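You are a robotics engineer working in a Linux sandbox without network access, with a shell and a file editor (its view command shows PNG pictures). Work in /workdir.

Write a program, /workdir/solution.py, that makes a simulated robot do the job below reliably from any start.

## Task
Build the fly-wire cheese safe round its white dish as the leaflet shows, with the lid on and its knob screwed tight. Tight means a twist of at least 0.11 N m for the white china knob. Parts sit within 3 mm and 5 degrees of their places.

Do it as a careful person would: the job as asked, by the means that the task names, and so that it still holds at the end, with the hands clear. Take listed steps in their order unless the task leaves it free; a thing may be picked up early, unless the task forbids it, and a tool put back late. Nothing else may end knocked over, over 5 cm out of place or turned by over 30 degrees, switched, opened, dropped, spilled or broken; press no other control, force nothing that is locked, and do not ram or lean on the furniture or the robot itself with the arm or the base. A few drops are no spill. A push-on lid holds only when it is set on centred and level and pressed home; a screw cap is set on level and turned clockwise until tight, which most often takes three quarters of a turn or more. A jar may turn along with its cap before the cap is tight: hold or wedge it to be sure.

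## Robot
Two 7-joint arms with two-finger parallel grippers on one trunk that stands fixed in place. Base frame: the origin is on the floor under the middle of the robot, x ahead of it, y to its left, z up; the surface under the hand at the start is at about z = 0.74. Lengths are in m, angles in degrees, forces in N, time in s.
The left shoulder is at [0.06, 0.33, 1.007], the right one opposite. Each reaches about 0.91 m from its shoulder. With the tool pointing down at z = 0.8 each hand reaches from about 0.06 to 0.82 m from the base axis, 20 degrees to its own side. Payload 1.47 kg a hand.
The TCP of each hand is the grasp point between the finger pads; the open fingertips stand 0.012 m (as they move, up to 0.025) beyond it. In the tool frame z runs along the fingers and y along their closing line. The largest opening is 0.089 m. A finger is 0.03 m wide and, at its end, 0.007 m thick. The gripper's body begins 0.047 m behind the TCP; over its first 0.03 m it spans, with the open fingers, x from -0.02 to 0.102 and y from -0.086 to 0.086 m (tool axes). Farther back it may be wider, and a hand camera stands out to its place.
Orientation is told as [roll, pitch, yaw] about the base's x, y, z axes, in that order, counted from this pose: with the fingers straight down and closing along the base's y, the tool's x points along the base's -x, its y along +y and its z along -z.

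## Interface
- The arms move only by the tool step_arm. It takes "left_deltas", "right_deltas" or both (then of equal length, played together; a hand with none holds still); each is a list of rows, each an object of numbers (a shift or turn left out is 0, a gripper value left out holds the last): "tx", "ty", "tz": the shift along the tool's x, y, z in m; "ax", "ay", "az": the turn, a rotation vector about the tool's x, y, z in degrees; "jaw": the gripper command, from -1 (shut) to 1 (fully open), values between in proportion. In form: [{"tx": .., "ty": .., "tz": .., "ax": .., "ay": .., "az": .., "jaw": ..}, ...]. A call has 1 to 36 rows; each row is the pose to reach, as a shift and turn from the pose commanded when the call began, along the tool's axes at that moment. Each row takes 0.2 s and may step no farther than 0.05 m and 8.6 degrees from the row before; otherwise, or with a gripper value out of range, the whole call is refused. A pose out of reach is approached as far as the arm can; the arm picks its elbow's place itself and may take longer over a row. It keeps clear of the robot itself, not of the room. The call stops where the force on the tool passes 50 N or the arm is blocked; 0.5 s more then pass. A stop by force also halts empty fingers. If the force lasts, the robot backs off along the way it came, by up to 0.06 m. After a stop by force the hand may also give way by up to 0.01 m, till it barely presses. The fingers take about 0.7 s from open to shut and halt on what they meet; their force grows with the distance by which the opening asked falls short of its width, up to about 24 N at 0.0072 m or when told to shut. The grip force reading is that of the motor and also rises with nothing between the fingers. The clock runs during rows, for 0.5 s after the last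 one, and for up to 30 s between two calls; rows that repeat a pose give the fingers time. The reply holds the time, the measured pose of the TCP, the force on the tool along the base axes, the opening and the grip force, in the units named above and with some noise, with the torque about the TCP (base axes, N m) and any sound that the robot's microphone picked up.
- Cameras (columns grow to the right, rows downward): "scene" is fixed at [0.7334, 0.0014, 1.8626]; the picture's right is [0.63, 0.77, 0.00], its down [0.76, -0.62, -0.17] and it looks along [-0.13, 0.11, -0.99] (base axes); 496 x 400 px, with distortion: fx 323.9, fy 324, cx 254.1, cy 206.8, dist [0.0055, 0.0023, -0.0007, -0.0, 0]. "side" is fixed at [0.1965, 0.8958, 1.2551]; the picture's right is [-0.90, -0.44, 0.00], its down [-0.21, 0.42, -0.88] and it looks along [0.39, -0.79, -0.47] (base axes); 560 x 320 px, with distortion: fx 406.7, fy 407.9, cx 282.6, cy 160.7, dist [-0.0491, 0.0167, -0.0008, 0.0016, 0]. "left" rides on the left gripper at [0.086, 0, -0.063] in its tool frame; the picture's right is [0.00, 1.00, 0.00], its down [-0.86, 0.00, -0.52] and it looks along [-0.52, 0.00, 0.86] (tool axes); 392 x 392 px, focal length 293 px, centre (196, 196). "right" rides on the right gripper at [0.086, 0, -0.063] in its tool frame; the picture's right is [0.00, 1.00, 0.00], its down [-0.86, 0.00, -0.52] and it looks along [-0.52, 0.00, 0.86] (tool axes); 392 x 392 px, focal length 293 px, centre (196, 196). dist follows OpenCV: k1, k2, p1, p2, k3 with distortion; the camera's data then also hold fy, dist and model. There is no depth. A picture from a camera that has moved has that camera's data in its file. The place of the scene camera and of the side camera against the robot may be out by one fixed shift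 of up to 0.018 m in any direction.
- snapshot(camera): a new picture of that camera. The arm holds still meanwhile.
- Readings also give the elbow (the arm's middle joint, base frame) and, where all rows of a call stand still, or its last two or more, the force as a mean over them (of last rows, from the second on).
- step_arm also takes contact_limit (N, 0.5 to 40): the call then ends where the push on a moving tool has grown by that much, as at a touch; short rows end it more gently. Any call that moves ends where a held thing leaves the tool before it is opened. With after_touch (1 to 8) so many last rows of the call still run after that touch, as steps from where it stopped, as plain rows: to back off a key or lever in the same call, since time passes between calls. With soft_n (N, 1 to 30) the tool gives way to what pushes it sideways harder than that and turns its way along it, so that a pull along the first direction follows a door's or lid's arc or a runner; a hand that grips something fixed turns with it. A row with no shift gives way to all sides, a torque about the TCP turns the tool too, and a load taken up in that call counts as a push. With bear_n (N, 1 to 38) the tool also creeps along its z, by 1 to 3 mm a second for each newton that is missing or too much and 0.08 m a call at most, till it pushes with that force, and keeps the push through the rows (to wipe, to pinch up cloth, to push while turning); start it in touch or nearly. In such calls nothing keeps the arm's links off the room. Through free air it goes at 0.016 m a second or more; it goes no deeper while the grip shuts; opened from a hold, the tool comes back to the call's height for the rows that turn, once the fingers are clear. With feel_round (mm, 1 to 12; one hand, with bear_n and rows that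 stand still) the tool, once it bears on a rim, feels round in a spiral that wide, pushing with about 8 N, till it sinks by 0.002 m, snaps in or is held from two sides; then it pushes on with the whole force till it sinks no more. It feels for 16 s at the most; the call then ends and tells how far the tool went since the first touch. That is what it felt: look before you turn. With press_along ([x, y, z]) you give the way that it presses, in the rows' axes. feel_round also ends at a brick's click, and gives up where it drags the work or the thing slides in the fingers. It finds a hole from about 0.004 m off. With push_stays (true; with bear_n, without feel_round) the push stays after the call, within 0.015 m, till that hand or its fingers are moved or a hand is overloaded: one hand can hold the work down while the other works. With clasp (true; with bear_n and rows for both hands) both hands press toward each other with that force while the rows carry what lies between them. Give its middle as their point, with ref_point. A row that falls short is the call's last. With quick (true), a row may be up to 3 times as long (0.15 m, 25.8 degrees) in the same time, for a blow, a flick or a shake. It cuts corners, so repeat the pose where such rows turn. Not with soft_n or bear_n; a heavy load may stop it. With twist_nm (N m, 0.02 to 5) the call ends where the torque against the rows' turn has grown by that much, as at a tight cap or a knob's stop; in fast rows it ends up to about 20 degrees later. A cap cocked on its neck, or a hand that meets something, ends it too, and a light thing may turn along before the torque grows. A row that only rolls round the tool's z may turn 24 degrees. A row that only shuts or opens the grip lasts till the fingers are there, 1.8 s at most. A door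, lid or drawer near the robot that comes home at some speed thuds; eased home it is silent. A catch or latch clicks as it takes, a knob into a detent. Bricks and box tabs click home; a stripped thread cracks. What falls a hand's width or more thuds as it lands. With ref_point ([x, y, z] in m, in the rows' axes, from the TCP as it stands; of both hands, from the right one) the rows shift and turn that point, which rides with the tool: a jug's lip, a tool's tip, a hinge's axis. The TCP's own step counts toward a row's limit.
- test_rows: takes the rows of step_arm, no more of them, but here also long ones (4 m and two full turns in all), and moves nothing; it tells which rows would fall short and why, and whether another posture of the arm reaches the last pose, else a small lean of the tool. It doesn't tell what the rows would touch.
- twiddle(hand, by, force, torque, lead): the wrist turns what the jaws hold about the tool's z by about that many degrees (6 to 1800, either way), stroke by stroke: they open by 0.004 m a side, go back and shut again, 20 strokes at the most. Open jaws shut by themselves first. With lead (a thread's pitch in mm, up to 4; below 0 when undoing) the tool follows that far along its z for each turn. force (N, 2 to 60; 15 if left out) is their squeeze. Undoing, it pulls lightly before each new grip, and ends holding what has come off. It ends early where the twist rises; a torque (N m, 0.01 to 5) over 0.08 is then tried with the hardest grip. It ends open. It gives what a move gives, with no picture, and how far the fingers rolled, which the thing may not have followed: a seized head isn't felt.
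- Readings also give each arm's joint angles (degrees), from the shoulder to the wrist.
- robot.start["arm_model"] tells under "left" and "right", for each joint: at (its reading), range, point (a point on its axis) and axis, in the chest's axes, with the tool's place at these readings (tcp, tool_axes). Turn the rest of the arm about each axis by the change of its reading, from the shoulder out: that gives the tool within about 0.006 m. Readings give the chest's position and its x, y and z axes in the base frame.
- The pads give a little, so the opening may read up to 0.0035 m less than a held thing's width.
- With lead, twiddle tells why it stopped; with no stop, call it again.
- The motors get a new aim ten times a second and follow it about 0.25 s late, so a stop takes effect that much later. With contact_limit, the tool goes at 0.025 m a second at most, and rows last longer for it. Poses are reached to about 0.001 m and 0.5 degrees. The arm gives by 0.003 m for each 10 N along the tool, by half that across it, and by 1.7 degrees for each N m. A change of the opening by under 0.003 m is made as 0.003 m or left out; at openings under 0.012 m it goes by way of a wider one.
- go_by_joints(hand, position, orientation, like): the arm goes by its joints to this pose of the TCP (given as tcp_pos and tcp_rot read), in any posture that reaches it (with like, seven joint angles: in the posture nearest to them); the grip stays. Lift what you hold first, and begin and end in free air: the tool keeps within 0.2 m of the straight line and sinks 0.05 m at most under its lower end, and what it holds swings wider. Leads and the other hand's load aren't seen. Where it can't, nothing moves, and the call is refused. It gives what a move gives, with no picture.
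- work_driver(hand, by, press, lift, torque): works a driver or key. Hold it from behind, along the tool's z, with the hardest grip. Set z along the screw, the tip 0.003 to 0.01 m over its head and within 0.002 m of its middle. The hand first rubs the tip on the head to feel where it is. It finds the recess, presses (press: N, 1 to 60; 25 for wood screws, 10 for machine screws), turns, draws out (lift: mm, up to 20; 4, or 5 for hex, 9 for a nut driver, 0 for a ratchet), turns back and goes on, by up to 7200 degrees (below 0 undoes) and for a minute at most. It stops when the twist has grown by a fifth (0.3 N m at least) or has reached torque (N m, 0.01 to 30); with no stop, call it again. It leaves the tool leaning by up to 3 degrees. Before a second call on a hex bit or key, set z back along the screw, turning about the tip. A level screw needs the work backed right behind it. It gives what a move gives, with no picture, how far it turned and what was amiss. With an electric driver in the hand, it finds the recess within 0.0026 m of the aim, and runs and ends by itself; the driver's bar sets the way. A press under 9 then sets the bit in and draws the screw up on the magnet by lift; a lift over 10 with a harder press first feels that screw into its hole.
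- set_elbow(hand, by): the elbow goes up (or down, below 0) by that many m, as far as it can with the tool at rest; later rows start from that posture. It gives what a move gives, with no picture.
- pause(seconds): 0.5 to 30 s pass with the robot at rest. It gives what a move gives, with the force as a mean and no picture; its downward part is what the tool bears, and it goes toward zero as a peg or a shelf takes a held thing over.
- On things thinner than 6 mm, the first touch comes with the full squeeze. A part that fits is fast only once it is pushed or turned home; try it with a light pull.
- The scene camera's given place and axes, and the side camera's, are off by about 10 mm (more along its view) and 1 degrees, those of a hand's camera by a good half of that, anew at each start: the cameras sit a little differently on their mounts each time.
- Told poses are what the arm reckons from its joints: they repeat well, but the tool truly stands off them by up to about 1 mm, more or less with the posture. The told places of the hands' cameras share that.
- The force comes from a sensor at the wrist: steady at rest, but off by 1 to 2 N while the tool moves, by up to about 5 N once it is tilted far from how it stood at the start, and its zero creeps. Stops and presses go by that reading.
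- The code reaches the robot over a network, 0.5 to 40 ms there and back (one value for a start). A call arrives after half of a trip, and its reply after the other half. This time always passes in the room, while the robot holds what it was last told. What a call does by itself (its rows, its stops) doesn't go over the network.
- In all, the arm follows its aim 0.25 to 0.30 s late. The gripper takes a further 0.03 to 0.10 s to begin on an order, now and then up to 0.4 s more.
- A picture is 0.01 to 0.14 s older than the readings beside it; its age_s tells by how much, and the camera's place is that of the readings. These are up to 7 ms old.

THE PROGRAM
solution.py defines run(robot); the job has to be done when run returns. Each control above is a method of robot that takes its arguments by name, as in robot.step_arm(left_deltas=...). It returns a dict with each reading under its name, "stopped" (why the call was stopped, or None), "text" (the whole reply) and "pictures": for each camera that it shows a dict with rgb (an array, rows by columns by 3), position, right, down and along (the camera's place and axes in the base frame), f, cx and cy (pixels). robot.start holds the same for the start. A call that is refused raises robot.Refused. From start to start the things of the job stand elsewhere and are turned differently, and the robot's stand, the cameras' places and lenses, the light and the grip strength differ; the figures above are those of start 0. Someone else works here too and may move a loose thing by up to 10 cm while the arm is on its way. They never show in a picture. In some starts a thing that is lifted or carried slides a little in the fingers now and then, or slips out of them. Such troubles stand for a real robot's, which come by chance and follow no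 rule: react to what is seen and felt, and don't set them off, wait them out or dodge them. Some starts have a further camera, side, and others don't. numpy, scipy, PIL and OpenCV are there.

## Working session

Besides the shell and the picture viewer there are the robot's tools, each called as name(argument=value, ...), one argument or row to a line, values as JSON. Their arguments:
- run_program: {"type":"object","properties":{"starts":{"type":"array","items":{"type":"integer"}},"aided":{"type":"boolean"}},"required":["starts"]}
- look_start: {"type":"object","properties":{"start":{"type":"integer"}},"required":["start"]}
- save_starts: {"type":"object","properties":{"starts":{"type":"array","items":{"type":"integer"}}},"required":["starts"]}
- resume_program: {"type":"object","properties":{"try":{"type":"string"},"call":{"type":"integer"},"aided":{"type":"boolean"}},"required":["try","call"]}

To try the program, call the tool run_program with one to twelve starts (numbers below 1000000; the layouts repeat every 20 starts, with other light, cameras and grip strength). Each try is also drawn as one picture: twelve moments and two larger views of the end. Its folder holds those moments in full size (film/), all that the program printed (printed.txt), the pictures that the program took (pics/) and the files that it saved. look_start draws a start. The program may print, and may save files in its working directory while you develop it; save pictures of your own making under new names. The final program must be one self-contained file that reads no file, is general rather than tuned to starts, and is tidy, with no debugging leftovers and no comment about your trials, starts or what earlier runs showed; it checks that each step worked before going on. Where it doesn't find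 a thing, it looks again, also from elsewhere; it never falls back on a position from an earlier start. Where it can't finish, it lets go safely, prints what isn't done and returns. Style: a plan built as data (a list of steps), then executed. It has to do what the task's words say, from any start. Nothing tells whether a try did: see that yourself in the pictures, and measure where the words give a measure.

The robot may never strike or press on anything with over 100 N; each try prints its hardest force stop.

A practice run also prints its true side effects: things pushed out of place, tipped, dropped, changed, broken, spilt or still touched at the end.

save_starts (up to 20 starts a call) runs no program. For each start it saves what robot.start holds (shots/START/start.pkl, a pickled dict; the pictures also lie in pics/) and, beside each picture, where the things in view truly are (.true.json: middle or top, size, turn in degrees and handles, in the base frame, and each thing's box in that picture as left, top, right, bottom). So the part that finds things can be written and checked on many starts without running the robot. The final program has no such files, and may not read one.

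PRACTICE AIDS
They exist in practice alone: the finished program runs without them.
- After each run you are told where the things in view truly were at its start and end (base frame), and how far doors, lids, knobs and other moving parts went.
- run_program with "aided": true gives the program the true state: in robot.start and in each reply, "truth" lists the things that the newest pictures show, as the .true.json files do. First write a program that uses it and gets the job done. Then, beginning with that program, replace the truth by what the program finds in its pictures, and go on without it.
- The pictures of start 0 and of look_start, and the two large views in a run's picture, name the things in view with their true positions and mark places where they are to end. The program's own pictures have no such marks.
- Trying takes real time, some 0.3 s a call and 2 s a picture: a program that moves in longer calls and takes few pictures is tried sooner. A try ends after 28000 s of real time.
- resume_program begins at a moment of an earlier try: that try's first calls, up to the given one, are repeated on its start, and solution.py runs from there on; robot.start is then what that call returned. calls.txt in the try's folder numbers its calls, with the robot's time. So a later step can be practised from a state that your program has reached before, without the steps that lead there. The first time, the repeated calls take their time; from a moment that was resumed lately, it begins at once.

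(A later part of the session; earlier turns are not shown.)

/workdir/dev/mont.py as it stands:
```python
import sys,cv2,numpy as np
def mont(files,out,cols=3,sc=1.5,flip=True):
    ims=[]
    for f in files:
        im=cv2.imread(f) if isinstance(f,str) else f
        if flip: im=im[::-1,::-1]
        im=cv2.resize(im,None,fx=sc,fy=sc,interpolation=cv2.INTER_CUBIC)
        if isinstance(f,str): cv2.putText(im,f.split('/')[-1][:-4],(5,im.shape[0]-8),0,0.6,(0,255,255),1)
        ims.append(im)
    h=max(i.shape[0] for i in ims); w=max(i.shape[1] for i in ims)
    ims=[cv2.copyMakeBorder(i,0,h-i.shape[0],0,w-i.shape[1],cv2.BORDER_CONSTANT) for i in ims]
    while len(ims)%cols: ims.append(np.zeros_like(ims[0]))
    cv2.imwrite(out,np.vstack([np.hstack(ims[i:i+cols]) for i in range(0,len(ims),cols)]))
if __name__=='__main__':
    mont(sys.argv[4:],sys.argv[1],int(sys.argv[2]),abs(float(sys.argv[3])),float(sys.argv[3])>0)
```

```bash
cd /workdir && sed -n 1420,1900p solution.py
```

```text
            scene.homes = {thing: thing.local for thing in scene.things if thing.holder is None} | scene.homes
            return
    raise Trouble("not found: " + ", ".join(missing))


def turn_parking_outward(scene):
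    """Has each arm wait as far to its own side as the wall lets it."""
    for arm in scene.arms:
        postures = np.array([(heading, *PARKING[1:]) for heading in range(-30, 1, 5)], float)
        gaps = Obstacles(scene.room()).gaps(*arm_balls(arm.side, postures, hand_balls(WIDEST)))
        arm.parking = postures[np.argmax(np.minimum(gaps, 0.05))]


def observe(scene, arm, thing):
    """Looks at a thing and measures it with all that it stands together with."""
    picture, root, doubt = scene.look(arm), thing.root, ASKEW if thing.fallen or thing.kind != thing.name else ON_TABLE
    if not (scene.confirm([picture], root, doubt) or scene.confirm_piecemeal([picture], root)):
        raise Trouble(f"the {root.kind} is not where it was")
    return picture


def find_grooves(pictures, post):
    """Turns a post's pose by quarter turns till its grooves lie where the pictures are dark."""
    scores = np.zeros(4)
    for picture, i in product(pictures, range(4)):
        side = post.place @ pose(0, 0, POST_LENGTH, QUARTERS[i])
        facing = unit(carry(inverse(side), picture.camera[:3, 3])[:2])[0]
        spots = [(0.01, -0.007), (0.01, -0.003)] if facing > 0.7 else [(0.007, 0), (0.008, 0)]
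        points = carry(side, [[(x, y, z) for x, z in spots] for y in (-0.007, 0, 0.007)])
        light = np.log(picture.rgb.astype(np.float32).mean(2) + 3)
        left, middle, right = sample(light, picture.project(points)).mean(1)
        scores[i] += (facing > -0.7) * ((left + right) / 2 - middle - 0.3)
    post.local = post.local @ pose(yaw=QUARTERS[np.argmax(scores + np.roll(scores, -1))])


def take(scene, thing, chooser):
    """Grips a thing as `chooser` proposes, once a close look has shown it to be where it is expected."""
    how, pictures = HANDLING[thing.kind], []
    for _ in range(5):
        cost, arm, grip = chooser()
        if not np.isfinite(cost):
            raise Trouble(f"no grip was found for the {thing.kind}")
        expected = thing.place
        arm.jaws(how.opening)
        travel(scene, arm, expected @ grip @ pose(z=-VIEW_BACK))
        pictures.append(observe(scene, arm, thing))
        if thing.kind == "post":
            find_grooves(pictures, thing)
        if np.less(apart(expected, thing.place), (0.005, 4)).all():
            break
    else:
        raise Trouble(f"the {thing.kind} keeps showing elsewhere")
    tool = thing.place @ grip
    arm.slide(tool @ pose(z=-0.04))
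    if arm.slide(tool, 0.004, contact_limit=8):
        arm.jaws(0)
        if abs(arm.opening - how.width) < 0.003:
            return arm, grip
        arm.jaws(how.opening)
    arm.shunned.append(tool)
    arm.slide(arm.aim @ pose(z=-VIEW_BACK))
    raise Trouble(f"the {thing.kind} was not gripped")


def pick_up(scene, thing, goals, upright=False):
    slack = HANDLING[thing.kind].slack
    arm, grip = take(scene, thing, lambda: choose(scene, thing, goals(), upright))
    miss = inverse(arm.place) @ thing.place @ grip
    thing.put(arm, arm.place @ pose(miss[0, 3], 0, miss[2, 3], pitch=pitch_of(miss)) @ inverse(grip))
    if thing.kind == "lying_panel":
        thing.local = thing.local @ pose(yaw=180 * (grip[1, 3] > 0))
        thing.right()
    arm.slide(shifted(arm.aim, LIFT * UP), 0.006)
    check_hold(scene, arm)
    taken = thing.place
    measure_in_hand(scene, scene.look(arm), thing, slack)
    slid = taken[2, 3] - thing.place[2, 3]
    if slid > 0.009 and not thing.rack:
        raise Trouble(f"the {thing.kind} has slid to the fingertips")
    if slid > 0.004:
        arm.slide(shifted(arm.aim, slid * UP), 0.006)


def let_go(arm, thing, holder, place):
    arm.jaws(HANDLING[thing.kind].opening)
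    thing.put(holder, place)
    arm.slide(arm.aim @ pose(z=-VIEW_BACK), 0.01)


def measure_in_hand(scene, picture, thing, slack=None):
    """Measures how far a part has slid and swung in the fingers; tells whether it was seen."""
    how = HANDLING[thing.kind]
    pinch = pose(z=how.depth, pitch=pitch_of(-thing.local))
    drops = np.arange(0.006, 0.031 if thing.rack else 0.019, 0.006)
    seen = scene.confirm([picture], thing, how.slack if slack is None else slack, pinch, drops=drops, sure=0.4)
    if thing.kind == "panel":
        find_toe(picture, thing)
    return seen


def find_toe(picture, panel):
    """Swings a held panel's pose till its near lower corner lies where its green ends in the picture."""
    end = np.sign(panel.local[0, 0]) * PANEL_HALF
    hinge, angles = pose(0.85 * end, 0, PANEL_HEIGHT), np.sign(end) * np.arange(8, -6, -0.05)
    swings = np.array([hinge @ pose(pitch=angle) @ inverse(hinge) for angle in angles])
    toes = np.array([(end, y, BEVEL, 1) for y in (-0.001, 0, 0.001)]) @ (panel.place @ swings).transpose(0, 2, 1)
    pixels = picture.project(toes[..., :3])
    colours = sample(picture.rgb.astype(np.float32), pixels, cv2.INTER_CUBIC).mean(1).clip(0) + 3
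    tint = np.log(colours / colours[:, 1:2]) * (1, 0, 0.6)
    unlike = np.linalg.norm(tint - np.median(tint[:20], axis=0), axis=1)
    if unlike.max() > 0.11:
        border = np.argmax(unlike > unlike[np.argmax(unlike > 0.11):][:14].max() / 2)
        rise = np.gradient(sample(picture.colours, pixels, cv2.INTER_CUBIC)[..., 0].mean(1))
        rise *= np.exp(-((np.arange(len(rise)) - border - 2) / 7) ** 2)
        panel.local = panel.local @ swings[rise.argmax() if rise.max() > 0.55 * picture.grain else border]


def line_up(scene, thing, guides, close):
    """Measures, in one picture, a held part and the things that it meets first on the way into its seat."""
    arm, root = thing.holder, guides[0].root
    check_hold(scene, arm)
    picture = scene.look(arm)
    if not (close or scene.confirm([picture], root, ON_TABLE) or scene.confirm([picture], root, ON_TABLE, by=guides)):
        raise Trouble(f"the {root.kind} is not where it was")
    if not measure_in_hand(scene, picture, thing):
        raise Trouble(f"the {thing.kind} is not seen as it should lie in the fingers")
    scene.confirm([picture], root, [0.001, 0.001, 0, 0, 0, 0], by=guides, widths=(0, 1))


def lower(arm, thing, goal, entry):
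    """Lowers a held thing till it rests or catches; tells how far above the goal that is."""
    def height():
        return thing.place[2, 3] - goal[2, 3]

    free = arm.torque
    for end, step, limit in ((max(entry - 0.01, -0.008), 0.002, 3), (-0.008, 0.004, 5)):
        for _ in range(3):
            before = height()
            arrived = arm.slide(shifted(arm.aim, (end - before) * UP), step, contact_limit=limit)
            if thing.kind == "panel" and abs((arm.torque - free) @ arm.place[:3, 1]) > 0.16:
                return height()
            if arrived:
                break
            if height() < 0.002 or before - height() < 0.0007:
                return height()
    return height()


def insert(scene, thing, holder, seats, entry):
    """Brings a held part over the easiest of some seats, lines it up by sight, lowers it home and lets go."""
    arm = thing.holder
    costs = seat_costs(scene, arm, thing, holder.place @ seats, thing.local[None], entry)[:, 0]
    if not np.isfinite(costs.min()):
        raise Trouble(f"the {thing.kind}'s seat is out of reach with this grip")
    local, home, guides = seats[costs.argmin()], min(entry / 2, 0.007), [holder]
    if holder.kind == "base" and thing.kind in ("panel", "frame"):
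        guides = [post for post in scene.all("post") if np.linalg.norm((post.local - local)[:2, 3]) < 0.11]

    def over(height):
        return shifted(holder.place @ local, (entry + height) * UP) @ inverse(thing.local)

    for _ in range(4):
        travel(scene, arm, lookout(scene, thing, over(HOVER), guides))
        line_up(scene, thing, guides, close=False)
        for _ in range(3):
            arm.slide(over(0.02), 0.015)
            arm.slide(over(0.005), 0.005, contact_limit=5)
            line_up(scene, thing, guides, close=True)
            if np.less(apart(thing.place, over(0.005) @ thing.local), (0.0025, 1.5)).all():
                break
            arm.slide(shifted(arm.aim, 0.012 * UP))
        arm.slide(over(0.003))
        above = lower(arm, thing, holder.place @ local, entry)
        if above > 0.0025 and thing.name in ("post", "frame", "knob"):
            arm.bear(8, feel_round=3)
            above = thing.place[2, 3] - (holder.place @ local)[2, 3]
        if above < home:
            return let_go(arm, thing, holder, holder.place @ local)
        arm.slide(shifted(arm.aim, (entry + HOVER - above) * UP), 0.006)
    raise Trouble(f"the {thing.kind} does not go into its seat")


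def looks_at(scene, arm, thing):
    """Pictures of a thing: from where the arm is, and then from two other sides."""
    yield scene.look(arm)
    middle, headings = thing.shape.corners(thing.place).mean((0, 1)), np.arange(0, 360, 30)
    views = np.array([view_pose(arm.mount, middle, 0.24, heading, 35) for heading in headings])
    costs = effort(arm, [views], arm.opening, scene.obstacles(arm))
    for _ in range(2):
        if costs.min() < DOUBTFUL:
            travel(scene, arm, views[costs.argmin()])
            yield scene.look(arm)
            costs[np.cos(np.radians(headings - headings[costs.argmin()])) > 0.6] = np.inf


def check_seated(scene, arm, thing):
    """Measures a part that has just been let go; it has to lie at its seat."""
    local, found = thing.local, None
    for picture in looks_at(scene, arm, thing):
        if scene.confirm([picture], thing.root, ON_TABLE) and scene.confirm([picture], thing, IN_SEAT, sure=0.65):
            found, thing.local = thing.local, local
            if np.less(apart(found, local), (0.003, 4)).all():
                if thing.kind in ("dish", "frame", "lid"):
                    thing.local = pose(*found[:2, 3], local[2, 3], yaw_of(found))
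                return
    if found is None:
        lose(thing)
        raise Trouble(f"the {thing.kind} is not in its seat")
    thing.local = found
    raise Trouble(f"the {thing.kind} does not lie as it should")


def set_down(scene, thing, spots, leeway=0.008):
    """Sets a held part down at the first of these spots that its arm can serve; it may rest `leeway` too high."""
    arm, foot = thing.holder, thing.shape.corners(np.eye(4))[..., 2].min()
    for spot in spots:
        goals = spot @ pose(z=-foot) @ HANDLING[thing.kind].turns
        costs = seat_costs(scene, arm, thing, goals, thing.local[None], 0.0)[:, 0]
        if costs.min() < DOUBTFUL:
            goal = goals[costs.argmin()]
            travel(scene, arm, shifted(goal, HOVER * UP) @ inverse(thing.local))
            measure_in_hand(scene, scene.look(arm), thing)
            arm.slide(shifted(goal, 0.015 * UP) @ inverse(thing.local))
            if lower(arm, thing, goal, 0.0) > leeway:
                arm.slide(shifted(arm.aim, LIFT * UP), 0.006)
                raise Trouble(f"something is in the way under the {thing.kind}")
            return let_go(arm, thing, None, goal)
    raise Trouble(f"no free spot was found for the {thing.kind}")


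def put_back(scene, thing):
    """Puts a held part into a free slot of its rack, or else on the table near where it lay."""
    if thing.kind in SLOTS:
        insert(scene, thing, thing.rack, free_slots(scene, thing), RACK_ENTRY)
    else:
        set_down(scene, thing, free_spots(scene, thing, scene.homes.get(thing, thing.place)))


def shove(scene, handle, place):
    """Slides what `handle` stands in, or is, to another place on the table."""
    root = handle.root
    arm, _ = take(scene, handle, lambda: shove_grip(scene, handle, place))
    offset = inverse(root.place) @ arm.aim
    if handle is root:
        arm.slide(shifted(arm.aim, 0.003 * UP), 0.002)
    arm.slide(shifted(place, 0.003 * UP * (handle is root)) @ offset, 0.006, 2.0, contact_limit=20)
    root.local = pose(*(arm.place @ inverse(offset))[:2, 3], TABLE, yaw_of(arm.place @ inverse(offset)))
    if handle is root:
        arm.slide(shifted(arm.aim, -0.003 * UP), 0.002)
    let_go(arm, handle, handle.holder, handle.place)
    observe(scene, arm, root)


def shove_grip(scene, handle, place):
    return choose(scene, handle, [place @ inverse(handle.root.place) @ handle.place], upright=True, sliding=True)


def drag(scene, thing, serves):
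    """Presses on a lying part with the fingertips and draws it to a place that `serves`; then looks where it is."""
    for place in drag_goals(scene, thing):
        if supposing(thing, place, serves):
            cost, arm, press = choose_press(scene, thing, place)
            if cost < DOUBTFUL:
                break
    else:
        raise Trouble(f"the {thing.name} lies where it can be neither gripped nor drawn out")
    arm.jaws(0)
    travel(scene, arm, shifted(press, VIEW_BACK * UP))
    arm.slide(shifted(press, -0.005 * UP), 0.003, contact_limit=3)
    arm.bear(5)
    arm.bear(5, (place - thing.place)[:3, 3] * (1, 1, 0))
    arm.slide(shifted(arm.aim, VIEW_BACK * UP), 0.01)
    lose(thing)
    survey(scene)


# ----------------------------------------------------------------------------------------- steps

STROKE, THREAD, TIGHT = 260, 0.001, 0.18


def draw_elbows_in(scene):
    """Raises each hand and brings its elbow in line with it, to keep off the wall while that is not yet known."""
    for arm in scene.arms:
        joints, _ = solve(arm.side, raised(arm.side, arm.place, 1.2 - arm.place[2, 3]))
        drive(scene, arm, np.r_[joints[0, :6], arm.joints[6]])


def bring_base_near(scene):
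    """Slides the empty base to where its seats are easy to reach, if that is worth it."""
    base, movable = scene.one("base"), [scene.one(kind) for kind in ("frame", "lid", "knob", "dish")]
    places, costs, in_the_way = slides(scene, base, np.arange(-9, 10) * 0.02, (0, -15, 15, -30, 30), movable)
    costs += ease_of_building(scene, places)
    for i in sorted(np.argsort(costs)[:25], key=lambda i: costs[i] + ease_of_fetching(scene, places[i], in_the_way[i])):
        if np.allclose(places[i], base.place):
            return
        if shove_grip(scene, base, places[i])[0] < DOUBTFUL:
            for thing in in_the_way[i]:
                set_aside(scene, thing, [(base.shape, place) for place in between(base.place, places[i], (0.5, 1))])
            return shove(scene, base, places[i])


def bring_panels_near(scene):
    """Draws the panel rack a little nearer if its farthest panel is hard to reach."""
    rack, how = scene.one("panel_rack"), HANDLING["panel"]
    panels = nearest_first([panel for panel in scene.all("panel") if panel.holder is rack])
    if not panels or least_grip_cost(scene, panels[-1]) < 2.5:
        return
    places, costs, _ = slides(scene, rack, np.arange(-8, 9) * 0.005, (0, -8, 8, -15, 15, -22, 22))
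    tools = (places @ panels[-1].local)[:, None] @ how.grips
    reach = [effort(arm, [tools @ pose(z=-VIEW_BACK), pose(z=LIFT) @ tools]) for arm in scene.arms]
    costs += 3 * np.min(reach + how.costs, (0, 2))
    costs[~np.less([apart(place, scene.homes[rack]) for place in places], (0.043, 23)).all(1)] = np.inf
    if np.isfinite(costs.min()) and not np.allclose(places[costs.argmin()], rack.place):
        shove(scene, panels[0], places[costs.argmin()])


def set_aside(scene, thing, reserved=(), serves=lambda: True):
    """Moves a part to a free spot on the table that `serves`."""
    spots = (spot for spot in free_spots(scene, thing, thing.place, reserved) if supposing(thing, spot, serves))
    for spot in spots:
        goals = spot @ HANDLING[thing.kind].turns
        if np.isfinite(choose(scene, thing, goals)[0]):
            pick_up(scene, thing, lambda: goals)
            return set_down(scene, thing, chain([spot], spots))
    raise Trouble(f"no free spot was found for the {thing.kind}")


def fetch(scene, thing, goals, upright):
    """Picks a thing up for its goals; if no grip serves at both ends, it is first moved to a better place."""
    def serves():
        return choose(scene, thing, goals(), upright)[0] < DOUBTFUL

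    for _ in range(5):
        if thing.holder is not None or serves():
            break
        if thing.kind == "lying_panel":
            drag(scene, thing, serves)
        elif thing.kind == "lying_post" and least_grip_cost(scene, thing) > 2 * DOUBTFUL:
            drag(scene, thing, lambda: least_grip_cost(scene, thing) < DOUBTFUL)
        else:
            set_aside(scene, thing, serves=serves)
    pick_up(scene, thing, goals, upright)


def stand_up(scene, thing):
    """Stands a toppled part in its rack again."""
    fetch(scene, thing, lambda: thing.rack.place @ free_slots(scene, thing), upright=True)
    insert(scene, thing, thing.rack, free_slots(scene, thing), RACK_ENTRY)
    thing.right()


def fit_part(scene, kind):
    """Puts the next part of a kind into the farthest of its free seats."""
    for thing in scene.all("lying_" + kind):
        stand_up(scene, thing)
    how = HANDLING[kind]
    holder = scene.one(how.holder)
    loose = nearest_first([thing for thing in scene.all(kind) if thing.seat is None])
    thing = next((thing for thing in loose if thing.holder is not thing.rack), loose[0])
    shoulder = min(SHOULDERS.values(), key=lambda shoulder: np.linalg.norm(shoulder - thing.place[:3, 3]))
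    seat = max(free_seats(scene, kind), key=lambda i: np.linalg.norm((holder.place @ how.seats[i])[:3, 3] - shoulder))
    fetch(scene, thing, lambda: holder.place @ how.seats[seat] @ how.turns, upright=kind == "knob")
    arm = thing.holder
    insert(scene, thing, holder, how.seats[seat] @ how.turns, how.entry)
    check_seated(scene, arm, thing)
    thing.seat = seat


def screw_knob(scene):
    """Turns the knob down its stud, stroke by stroke, and then tight."""
    knob, how = scene.one("knob"), HANDLING["knob"]

    def wound_back():
        costs = [np.median(grip_costs(scene, arm, knob)[how.upright]) for arm in scene.arms]
        arm, grip = scene.arms[np.argmin(costs)], how.grips[how.upright][0]
        wrist = SENSES[arm.side][6] * solve(arm.side, knob.place @ grip)[0][0, 6]
        return min(costs), arm, grip @ pose(yaw=-STROKE / 2 - wrist)

    arm, grip = take(scene, knob, wound_back)
    arm.roll(90, 15, bear_n=3, twist_nm=0.1)
    tight = False
    for _ in range(14):
        free = arm.roll(STROKE / 2 - arm.wrist, 10, 0.0007, twist_nm=0.06)
        sunk = (arm.wrist + STROKE / 2) / 360 * THREAD
        knob.local = shifted(knob.local, -min(sunk, knob.local[2, 3] - BOSS_TOP) * UP)
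        tight = not free and tighten(arm)
        if tight:
            break
        arm.jaws(0.042)
        arm.roll(-STROKE / 2 - arm.wrist, 22)
        arm.slide(knob.place @ grip)
        arm.jaws(0)
    let_go(arm, knob, knob.holder, knob.place)
    if not tight:
        raise Trouble("the knob has not come tight")
    check_seated(scene, arm, knob)


def tighten(arm):
    """Turns on in small steps; tells whether the twist has come to that of a tight knob."""
    twists = [0.0]
    while arm.wrist < 160 and len(twists) < 25 and min(twists[-2:]) < TIGHT:
        arm.play([{"az": 1.0}] + [{"az": 2.0}] * 3, arm.aim @ pose(yaw=2))
        twists.append(arm.torque[2])
    return min(twists[-2:]) >= TIGHT


def clear_hands(scene):
    for arm in scene.arms:
        park(scene, arm)


def empty_hands(scene):
    """Puts back what the hands hold; where that fails, it first looks over the table."""
    for thing in filter(None, [held(scene, arm) for arm in scene.arms]):
        try:
            put_back(scene, thing)
        except Trouble:
            survey(scene)
            if isinstance(thing.holder, Arm):
                put_back(scene, thing)


def let_go_safely(scene):
    """Puts back what the hands hold, or else sets it on the table, and takes them clear."""
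    try:
        empty_hands(scene)
    except Trouble:
        for thing in filter(None, [held(scene, arm) for arm in scene.arms]):
            set_down(scene, thing, free_spots(scene, thing, thing.place), leeway=np.inf)
    clear_hands(scene)


PLAN = [
    ("draw the elbows in", draw_elbows_in),
    ("find the parts", survey),
    ("bring the panels within reach", bring_panels_near),
    ("set the base within reach", bring_base_near),
    ("put the dish into the recess", fit_part, "dish"),
    *[(f"stand post {number} in the base", fit_part, "post") for number in range(1, 5)],
    ("see that the panels are still within reach", bring_panels_near),
    *[(f"slide panel {number} into the grooves", fit_part, "panel") for number in range(1, 5)],
    ("set the top frame on the pegs", fit_part, "frame"),
    ("put the lid on", fit_part, "lid"),
    ("set the knob on its stud", fit_part, "knob"),
    ("screw the knob tight", screw_knob),
    ("take the hands clear", clear_hands),
]


def carry_out(robot, scene, title, action, *arguments, attempts=5):
    """Does a step; after a trouble it empties the hands, looks round and tries again. Tells if it is done."""
    for arm in scene.arms:
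        arm.shunned.clear()
    for attempt in range(attempts):
        try:
            if attempt and action is not survey:
                empty_hands(scene)
                survey(scene)
            action(scene, *arguments)
            return True
        except (Trouble, robot.Refused) as trouble:
            print(f"{title}: {trouble}")
    return False


def run(robot):
    scene = Scene(robot)
    for number, step in enumerate(PLAN):
        if not carry_out(robot, scene, *step):
            carry_out(robot, scene, "let go safely", let_go_safely, attempts=2)
            print("Not done: " + "; ".join(title for title, *_ in PLAN[number:]))
            return
    print("The cheese safe is built and its knob is tight.")
```

```bash
cd /workdir && ls runs/078_start164/ runs/078_start164/pics | tail -90 | tr '\n' ' '; echo; sed -n 375,497p runs/078_start164/calls.txt | cut -c1-170; ls dev; cat dev/dbg.py
```

```text
334_right.json 334_right.png 338_right.json 338_right.png 345_right.json 345_right.png 351_right.json 351_right.png 357_right.json 357_right.png 361_right.json 361_right.png 366_right.json 366_right.png 375_left.json 375_left.png 378_left.json 378_left.png 381_left.json 381_left.png 387_right.json 387_right.png 390_right.json 390_right.png 393_right.json 393_right.png 397_right.json 397_right.png 404_right.json 404_right.png 408_right.json 408_right.png 412_right.json 412_right.png 421_left.json 421_left.png 425_left.json 425_left.png 428_left.json 428_left.png 433_right.json 433_right.png 436_right.json 436_right.png 439_right.json 439_right.png 444_right.json 444_right.png 450_right.json 450_right.png 454_right.json 454_right.png 458_right.json 458_right.png 468_left.json 468_left.png 471_left.json 471_left.png 474_left.json 474_left.png 479_right.json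 479_right.png 482_right.json 482_right.png 485_right.json 485_right.png 490_right.json 490_right.png 496_right.json 496_right.png 500_right.json 500_right.png 504_right.json 504_right.png 514_left.json 514_left.png 517_left.json 517_left.png 520_left.json 520_left.png 525_right.json 525_right.png 528_right.json 528_right.png 531_right.json 531_right.png 535_right.json 535_right.png 542_right.json 542_right.png 
375 586.6 s step_arm
376 588.9 s go_by_joints
377 590.5 s go_by_joints
378 591.5 s pause
379 591.6 s snapshot
380 594.0 s go_by_joints
381 595.1 s pause
382 595.1 s snapshot
383 599.4 s go_by_joints
384 600.5 s pause
385 600.5 s snapshot
386 601.9 s step_arm
387 604.7 s go_by_joints
388 607.0 s go_by_joints
389 608.0 s pause
390 608.0 s snapshot
391 611.2 s go_by_joints
392 612.3 s pause
393 612.3 s snapshot
394 616.6 s go_by_joints
395 617.7 s pause
396 617.7 s snapshot
397 622.5 s step_arm
398 625.6 s go_by_joints
399 626.6 s pause
400 626.6 s snapshot
401 627.5 s step_arm
402 630.3 s step_arm
403 631.4 s step_arm
404 633.2 s step_arm
405 634.2 s pause
406 634.2 s snapshot
407 637.3 s go_by_joints
408 639.0 s go_by_joints
409 640.0 s pause
410 640.0 s snapshot
411 645.8 s go_by_joints
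412 647.7 s go_by_joints
413 648.8 s pause
414 648.8 s snapshot
415 649.6 s step_arm
416 652.2 s step_arm
417 653.3 s step_arm
418 655.1 s step_arm
419 656.0 s step_arm
420 658.4 s go_by_joints
421 660.6 s go_by_joints
422 661.7 s pause
423 661.7 s snapshot
424 664.1 s go_by_joints
425 665.2 s pause
426 665.2 s snapshot
427 669.5 s go_by_joints
428 670.6 s pause
429 670.6 s snapshot
430 671.9 s step_arm
431 675.6 s go_by_joints
432 677.8 s go_by_joints
433 678.9 s pause
434 678.9 s snapshot
435 682.1 s go_by_joints
436 683.2 s pause
437 683.2 s snapshot
438 687.5 s go_by_joints
439 688.5 s pause
440 688.6 s snapshot
441 693.5 s step_arm
442 696.6 s go_by_joints
443 697.6 s pause
444 697.6 s snapshot
445 698.5 s step_arm
446 701.3 s step_arm
447 702.8 s step_arm
448 704.6 s step_arm
449 705.6 s pause
450 705.6 s snapshot
451 709.1 s go_by_joints
452 711.4 s go_by_joints
453 712.4 s pause
454 712.4 s snapshot
455 718.5 s go_by_joints
456 719.8 s go_by_joints
457 720.8 s pause
458 720.8 s snapshot
459 722.4 s step_arm
460 725.0 s step_arm
461 726.1 s step_arm
462 728.0 s step_arm
463 729.0 s step_arm
464 731.2 s go_by_joints
465 733.4 s go_by_joints
466 734.5 s pause
467 734.5 s snapshot
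468 737.7 s go_by_joints
469 738.8 s pause
470 738.8 s snapshot
471 743.1 s go_by_joints
472 744.1 s pause
473 744.2 s snapshot
474 745.5 s step_arm
475 748.5 s go_by_joints
476 750.8 s go_by_joints
477 751.8 s pause
478 751.8 s snapshot
479 754.3 s go_by_joints
480 755.3 s pause
481 755.4 s snapshot
482 760.5 s go_by_joints
483 761.5 s pause
484 761.5 s snapshot
485 766.4 s step_arm
486 769.5 s go_by_joints
487 770.5 s pause
488 770.6 s snapshot
489 771.6 s step_arm
490 774.4 s step_arm
491 775.5 s step_arm
492 777.3 s step_arm
493 778.3 s pause
494 778.3 s snapshot
495 782.0 s go_by_joints
496 783.4 s step_arm
497 785.6 s go_by_joints
build.sh
bundle.pkl
c1.py
c2.py
c3.py
c4.py
c5.py
cal3.pkl
dbg.py
drop.py
drops.py
ed.py
edge.py
exp.sh
expA.py
expB.py
expC.py
expD.py
expE.py
expF.py
expG.py
expH.py
expI.py
expJ.py
expK.py
expL.py
expM.py
expN.py
expP.py
expQ.py
expR.py
expS.py
exphead.py
explib.py
fall.py
fall2.py
fall3.py
fall4.py
fall5.py
fm.pkl
g1.py
g2.py
g3.pkl
g3.py
g4.py
hi.py
joint.pkl
lib.py
lp1.py
lp2.py
lp3.py
lp4.py
lp5.py
lp6.py
lp7.py
m1.py
m1.txt
m2.py
m2.txt
m3.py
m3.txt
m4.py
m5.py
m6.py
meas.py
mock.py
mock2.py
mock3.py
mont.py
mount3.pkl
mv.py
p1.py
p2.py
p3.py
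p4.py
p5.py
pk.py
plotlay.py
pr.sh
q1.py
q2.py
restore.py
scenes.pkl
slips.py
sum.sh
syn.py
t.py
t1.py
t10.py
t11.py
t12.py
t13.py
t14.py
t15.py
t16.py
t17.py
t18.py
t19.py
t2.py
t20.py
t21.py
t22.py
t3.py
t4.py
t5.py
t6.py
t7.py
t8.py
t9.py
t_kin.py
v.py
v2.py
w.py
w1.py
w2.py
w3.py
w4.py
w5.py
y1.py
y2.py
y3.py
y4.py
y5.py
z.py
z2.py
import pickle, time
np.set_printoptions(precision=1, suppress=True, linewidth=200)
DBG = dict(n=0, t=0, truth={}, log=open('log.txt', 'w', buffering=1))
def say(*a): print(f"{DBG['t']:.0f}", *a, file=DBG['log'])
def lean_of(m): return np.degrees(np.arccos(np.clip(m[2, 2], -1, 1)))
def p6(m): return np.r_[m[:3, 3] * 1e3, Rotation.from_matrix(m[:3, :3]).as_rotvec(degrees=True)]
_read = Arm.read
def read(self, r):
    _read(self, r); DBG['t'] = r['time']; self.reply = r
    snd = [l for l in r.get('text', '').split('\n') if 'sound' in l or 'heard' in l]
    if self.stopped or snd: say('   stop', self.side[0], str(self.stopped)[:70], self.place[:3, 3] * 1e3, 'F', self.force, *snd)
Arm.read = read
_look = Scene.look
def look(self, arm):
    p = _look(self, arm); DBG['n'] += 1; p.n = DBG['n']
    st = dict(rgb=p.rgb, f=p.focal, cx=p.centre[0] + .5, cy=p.centre[1] + .5, side=arm.side, tool=p.tool, opening=arm.opening, mount=arm.mount,
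              things=[(t.kind, self.things.index(t.holder) if isinstance(t.holder, Thing) else t.holder and t.holder.side, t.local) for t in self.things])
    st['rgb'] = cv2.imencode('.png', p.rgb)[1]; pickle.dump(st, open(f"p{p.n:03d}.pkl", 'wb')); return p
Scene.look = look
_measure = Scene.measure
def measure(self, pictures, thing, doubt, pivot=None, search=True, by=None):
    f = _measure(self, pictures, thing, doubt, pivot, search, by); d = np.asarray(doubt, float); x = np.zeros(6); x[d > 0] = f.x
    if thing.kind != 'leaflet': say(f"   p{pictures[0].n} {thing.kind}{'@hand' if isinstance(thing.holder, Arm) else '/' + by[0].kind if by else ''} {f.support:.2f}/{f.count}", (x * [1e3, 1e3, 1e3, 1, 1, 1])[d > 0])
    return f
Scene.measure = measure
def traced(name, after=lambda r, *a: ''):
    fn = globals()[name]
    def w(*a, **k):
        try: r = fn(*a, **k)
        except Exception as e: say(' ', name, 'RAISED', repr(e)[:200]); raise
        say(' ', name, after(r, *a)); return r
    globals()[name] = w
traced('take', lambda r, sc, t, c: f"{t.kind} {r[0].side} tilt {180 - lean_of(r[1]):.0f} w={r[0].opening * 1e3:.1f} at {t.place[:2, 3] * 1e3} q={r[0].joints.round()}")
traced('lower', lambda r, arm, t, goal, e: f"above {r * 1e3:.1f} err {p6(inverse(goal) @ t.place)} F {arm.force}")
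traced('shove', lambda r, sc, h, place: f"{h.root.kind} miss {p6(inverse(place) @ h.root.place)}")
traced('tighten', lambda r, arm: f"{r} wrist {arm.wrist:.0f} T {arm.torque * 100}")
traced('measure_in_hand', lambda r, sc, p, t, *a: f"{t.kind} {r} p{p.n} {p6(t.local)}")
traced("insert"); traced('check_seated'); traced('survey')
_roll = Arm.roll
def roll(self, *a, **k):
    r = _roll(self, *a, **k); say('   roll', round(a[0]), r, f'wrist {self.wrist:.0f} z {self.place[2, 3] * 1e3:.1f} w {self.opening * 1e3:.1f}', 'F', self.force, 'T', self.torque * 100); return r
Arm.roll = roll
_init = Scene.__init__
def init(self, robot): _init(self, robot); DBG['scene'] = self
Scene.__init__ = init
_bear = Arm.bear
def bear(self, *a, **k):
    _bear(self, *a, **k); say('   bear', a, k, self.place[:3, 3] * 1e3, self.force)
Arm.bear = bear
def announce(title, action):
    def w(*a): say('==', title); return action(*a)
    return globals()['survey'] if action.__name__ == 'survey' else w
PLAN = [(t, announce(t, a), *r) for t, a, *r in PLAN]
_swing = Arm.swing
class Spy:
    def __init__(self, robot): self.r = robot
    def __getattr__(self, k): return getattr(self.r, k)
    def go_by_joints(self, **k):
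        try: return self.r.go_by_joints(**k)
        except self.r.Refused as e: say('   REFUSED', str(e)[:300], np.round(k['position'], 3).tolist(), np.round(k['like']).tolist()); raise
def swing(self, joints, *a):
    if not isinstance(self.robot, Spy): self.robot = Spy(self.robot)
    q = self.joints; r = _swing(self, joints, *a)
    say('   swing', self.side[0], q.round().astype(int).tolist(), '->', np.round(joints).astype(int).tolist(), *(['MISSED', self.joints.round()] if np.abs(self.joints - joints).max() > 15 or not r else []))
    return r
Arm.swing = swing
```

```bash
cd /workdir && python3 - <<'E'
import cv2,numpy as np
ims=[cv2.imread(f'runs/078_start164/pics/{n}_right.png') for n in (345,351,357,361,404,408,450,454,458,496,500,542)]
cv2.imwrite('/tmp/m.png',np.vstack([np.hstack(ims[i:i+4]) for i in (0,4,8)]))
E
cat dev/lib.py; cat dev/mock.py | head -80; sed -n 315,376p runs/078_start164/calls.txt | tr '\n' ';'
```

```text
import glob,pickle,json,sys,time,types
for _f in sorted(glob.glob('/workdir/src/*.py')): exec(compile(open(_f).read(),_f,'exec'))
from mont import mont
def lean_of(m): return np.degrees(np.arccos(np.clip(m[2, 2], -1, 1)))
np.set_printoptions(precision=4,suppress=True,linewidth=170)
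def fake_robot(r): return types.SimpleNamespace(start=r)
def oldpic(f,arm):
    r=pickle.load(open('/workdir/runs/'+f+'.pkl','rb')); arm.read(r['last'])
    return Picture(r['pictures'][arm.side],arm)
def draw(fit,S=3,crop=True,gamma=0.75,size=620):
    ims={}
    for pic,px,n,_ in fit.lines():
        if id(pic) not in ims: ims[id(pic)]=[cv2.resize((255*(pic.rgb[:,:,::-1]/255.)**gamma).astype(np.uint8),None,fx=S,fy=S,interpolation=cv2.INTER_CUBIC),[]]
        im,al=ims[id(pic)]; al+=list(px)
        for p in px: cv2.circle(im,tuple(int(v) for v in np.round((p+.5)*S-.5)),1,(0,0,255),-1)
    out=[]
    for im,al in ims.values():
        if crop and al:
            lo=np.maximum((np.min(al,0)-12)*S,0).astype(int); hi=((np.max(al,0)+12)*S).astype(int); im=im[lo[1]:hi[1],lo[0]:hi[0]]
        f=min(1,size/max(im.shape)); out.append(cv2.resize(im,None,fx=f,fy=f,interpolation=cv2.INTER_AREA))
    return out
def sheet(ims,out='/workdir/pics/a.png',cols=4,H=480):
    rows=[]
    for i in range(0,len(ims),cols):
        r=np.zeros((H,cols*H,3),np.uint8)
        for j,im in enumerate(ims[i:i+cols]):
            s=H/max(im.shape[:2]); im=cv2.resize(im,None,fx=s,fy=s,interpolation=cv2.INTER_AREA)[:H,:H]; r[:im.shape[0],j*H:j*H+im.shape[1]]=im
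        rows.append(r)
    cv2.imwrite(out,np.vstack(rows))
def rdir(s): return f"{'014' if s<10 else '015'}_start{s}"
def startof(s): return pickle.load(open(f'/workdir/runs/{rdir(s)}/start.pkl','rb'))
def kind_of(n): return ('post_rack' if n=='post rack' else 'panel_rack' if n=='panel rack' else 'post' if 'post' in n else 'panel' if 'panel' in n else 'base' if 'base' in n else 'frame' if 'frame' in n else 'lid' if 'lid' in n else 'dish' if 'dish' in n else 'knob' if 'knob' in n else n)
def truth(s):
    out={}
    for t in startof(s)['truth']: out.setdefault(kind_of(t['name']),[]).append(pose(*t['centre'][:2],TABLE,t.get('yaw',0)))
    return out
def load(run,n):
    d=glob.glob(f'/workdir/runs/{run}*')[0]; st=pickle.load(open(f'{d}/p{n:03d}.pkl','rb'))
    sc=Scene(fake_robot(startof(0))); arms={a.side:a for a in sc.arms}; arm=arms[st['side']]
    arm.place,arm.opening,arm.mount=st['tool'],st['opening'],st['mount']
    for t,(k,h,l) in zip(sc.things,st['things']): t.kind,t.shape=k,SHAPES[k]; t.rack=sc.one(k.split('_')[-1]+'_rack') if k.split('_')[-1] in SLOTS else None; t.holder=sc.things[h] if isinstance(h,int) else h and arms[h]; t.local=l
    st['rgb']=cv2.imdecode(st['rgb'],1)
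    return sc,arm,Picture(st,arm,sc.group(arm))
def overlay(sc,pic,things=None,S=3,crop=False,size=900):
    things=things or [t for t in sc.things if t.root.local is not None and t.kind!='leaflet']
    f=Fit.__new__(Fit); f.layout=lambda x:[(pic,pic.camera,*p) for p in pairs(things)]; f.doubt=np.ones(1); f.x=np.zeros(1); f.cover=sc.cover([pic],things)
    return draw(f,S=S,crop=crop,size=size)[0]
"""Kinematic mock: the planner on the surveyed layouts, with perfect sight."""
from lib import *
import lib
SC=pickle.load(open('scenes.pkl','rb'))
class Refused(Exception): pass
def setq(a,q): a.joints=np.array(q,float); a.place=a.aim=link_frames(a.side,a.joints)[-1][0]
def play(a,rows,goal,**o):
    if 'jaw' in rows[0]:
        w=(rows[0]['jaw']+1)/2*WIDEST; a.opening=w if w>0 else CUR['width']; return True
    if len(rows)>1 and set(rows[0])=={'az','tz'}:
        a.joints=a.joints+np.eye(7)[6]*SENSES[a.side][6]*rows[-1]['az']; a.place=a.aim=goal; CUR['turn']+=rows[-1]['az']>200; return CUR['turn']<9 or bool(a.joints.__setitem__(6,0))
    a.torque=np.array([0,0,.3])
    q,sp=solve(a.side,goal)
    if sp[0]<0: LOG.append(f'UNREACH{sp[0]:.3f}')
    if np.abs(q[0]-a.joints).max()>60 and CUR['turn']==0: LOG.append('JUMP')
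    a.joints=q[0]; a.place=a.aim=goal; a.stopped=None; return True
def swing(a,q):
    sc=CUR['scene']; g=sc.obstacles(a).gaps(*arm_balls(a.side,np.linspace(a.joints,q,30),sc.riders(a)))
    if g.min()<0.004: LOG.append(f'<gap {g.min()*1e3:.0f} at {g.argmin()} {a.place[:3,3].round(2)}->{link_frames(a.side,q)[-1][0,:3,3].round(2)}>')
    CUR['gap']=min(CUR['gap'],g.min()); CUR['n']+=1; setq(a,q); return True
Arm.play=play; Arm.swing=swing
Scene.look=lambda *a:None; lib.line_up=lambda *a,**k:None; lib.observe=lambda *a:None; lib.measure_in_hand=lambda *a,**k:None; lib.check_seated=lambda *a:None; lib.survey=lambda *a:None
def grooves(pic,post):
    T=min(CUR['T']['post'],key=lambda p:np.linalg.norm((p-post.place)[:2,3])); k=round((yaw_of(T)-yaw_of(post.place))/90); post.local=post.local@pose(yaw=90*k)
lib.find_grooves=grooves
_take=lib.take
def take(scene,thing,chooser):
    CUR['width']=HANDLING[thing.kind].width; last=[]
    def ch(): last[:]=chooser(); return last
    arm,grip=_take(scene,thing,ch); t=180-lean_of(grip)
    LOG.append(f"{thing.kind[:2]}{arm.side[0].upper()}{last[0]:.1f}"+(f"/{t:.0f}" if t>1 and thing.kind!='dish' else '')); return arm,grip
lib.take=take
_sh=lib.shove
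def shove(scene,h,place):
    d=(place-h.root.place)[:2,3]*100; LOG.append(f"[{d[0]:.0f},{d[1]:.0f},{(yaw_of(place)-yaw_of(h.root.place)+180)%360-180:.0f}]"); _sh(scene,h,place)
lib.shove=shove
def lower(arm,thing,goal,entry):
    arm.slide(shifted(arm.aim,(goal[2,3]-thing.place[2,3])*UP)); return 0
lib.lower=lower
def bear(a,force,way=None,**o):
    if way is not None: a.slide(shifted(a.aim,way)); CUR['way']=way; LOG.append(f'drag{(way[:2]*100).round()}')
Arm.bear=bear
def survey_(sc):
    for t in sc.things:
        if t.fallen and 'way' in CUR: t.put(None,shifted(t.local,CUR.pop('way')))
lib.survey=survey_
LOG=[];CUR={}
def go(s,change=None):
    r=fake_robot(startof(s)); r.Refused=Refused; sc=Scene(r); LOG.clear(); CUR.update(scene=sc,gap=1,n=0,T=truth(s),turn=0); t0=time.time()
    for k,p in SC[s]['places'].items(): sc.one(k).local=p; sc.homes[sc.one(k)]=p
    sc.table,sc.wall=SC[s]['table'],SC[s]['wall']; turn_parking_outward(sc)
    for a in sc.arms: setq(a,a.parking)
    if change: change(sc)
    for title,action,*args in PLAN[1:]:
        try: action(sc,*args)
        except Trouble as e: LOG.append(f'FAIL {title}: {e}'); break
    print(s,f"park{sc.arms[1].parking[0]:.0f}",*LOG,f"gap {CUR['gap']*1e3:.0f} n{CUR['n']} {time.time()-t0:.0f}s",flush=True); return sc
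if __name__=='__main__':
    for s in map(int,sys.argv[1:]) if sys.argv[1:] else range(20): go(s)
315 487.6 s step_arm;316 489.3 s step_arm;317 490.3 s pause;318 490.4 s snapshot;319 494.2 s go_by_joints;320 497.1 s go_by_joints;321 498.2 s pause;322 498.2 s snapshot;323 504.6 s go_by_joints;324 505.8 s go_by_joints;325 506.8 s pause;326 506.8 s snapshot;327 507.6 s step_arm;328 510.1 s step_arm;329 511.3 s step_arm;330 513.0 s step_arm;331 514.4 s step_arm;332 517.4 s go_by_joints;333 519.6 s go_by_joints;334 520.7 s pause;335 520.7 s snapshot;336 523.1 s go_by_joints;337 524.2 s pause;338 524.2 s snapshot;339 529.3 s go_by_joints;340 530.3 s pause;341 530.4 s snapshot;342 531.7 s step_arm;343 534.6 s go_by_joints;344 536.2 s go_by_joints;345 537.2 s pause;346 537.2 s snapshot;347 539.7 s go_by_joints;348 540.8 s pause;349 540.8 s snapshot;350 545.1 s go_by_joints;351 546.1 s pause;352 546.2 s snapshot;353 551.0 s step_arm;354 554.1 s go_by_joints;355 555.1 s pause;356 555.1 s snapshot;357 556.1 s step_arm;358 558.9 s step_arm;359 561.0 s step_arm;360 562.8 s step_arm;361 563.8 s pause;362 563.8 s snapshot;363 567.0 s go_by_joints;364 569.9 s go_by_joints;365 570.9 s pause;366 570.9 s snapshot;367 577.0 s go_by_joints;368 578.2 s go_by_joints;369 579.3 s pause;370 579.3 s snapshot;371 580.1 s step_arm;372 582.5 s step_arm;373 583.9 s step_arm;374 585.6 s step_arm;375 586.6 s step_arm;376 588.9 s go_by_joints;
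```

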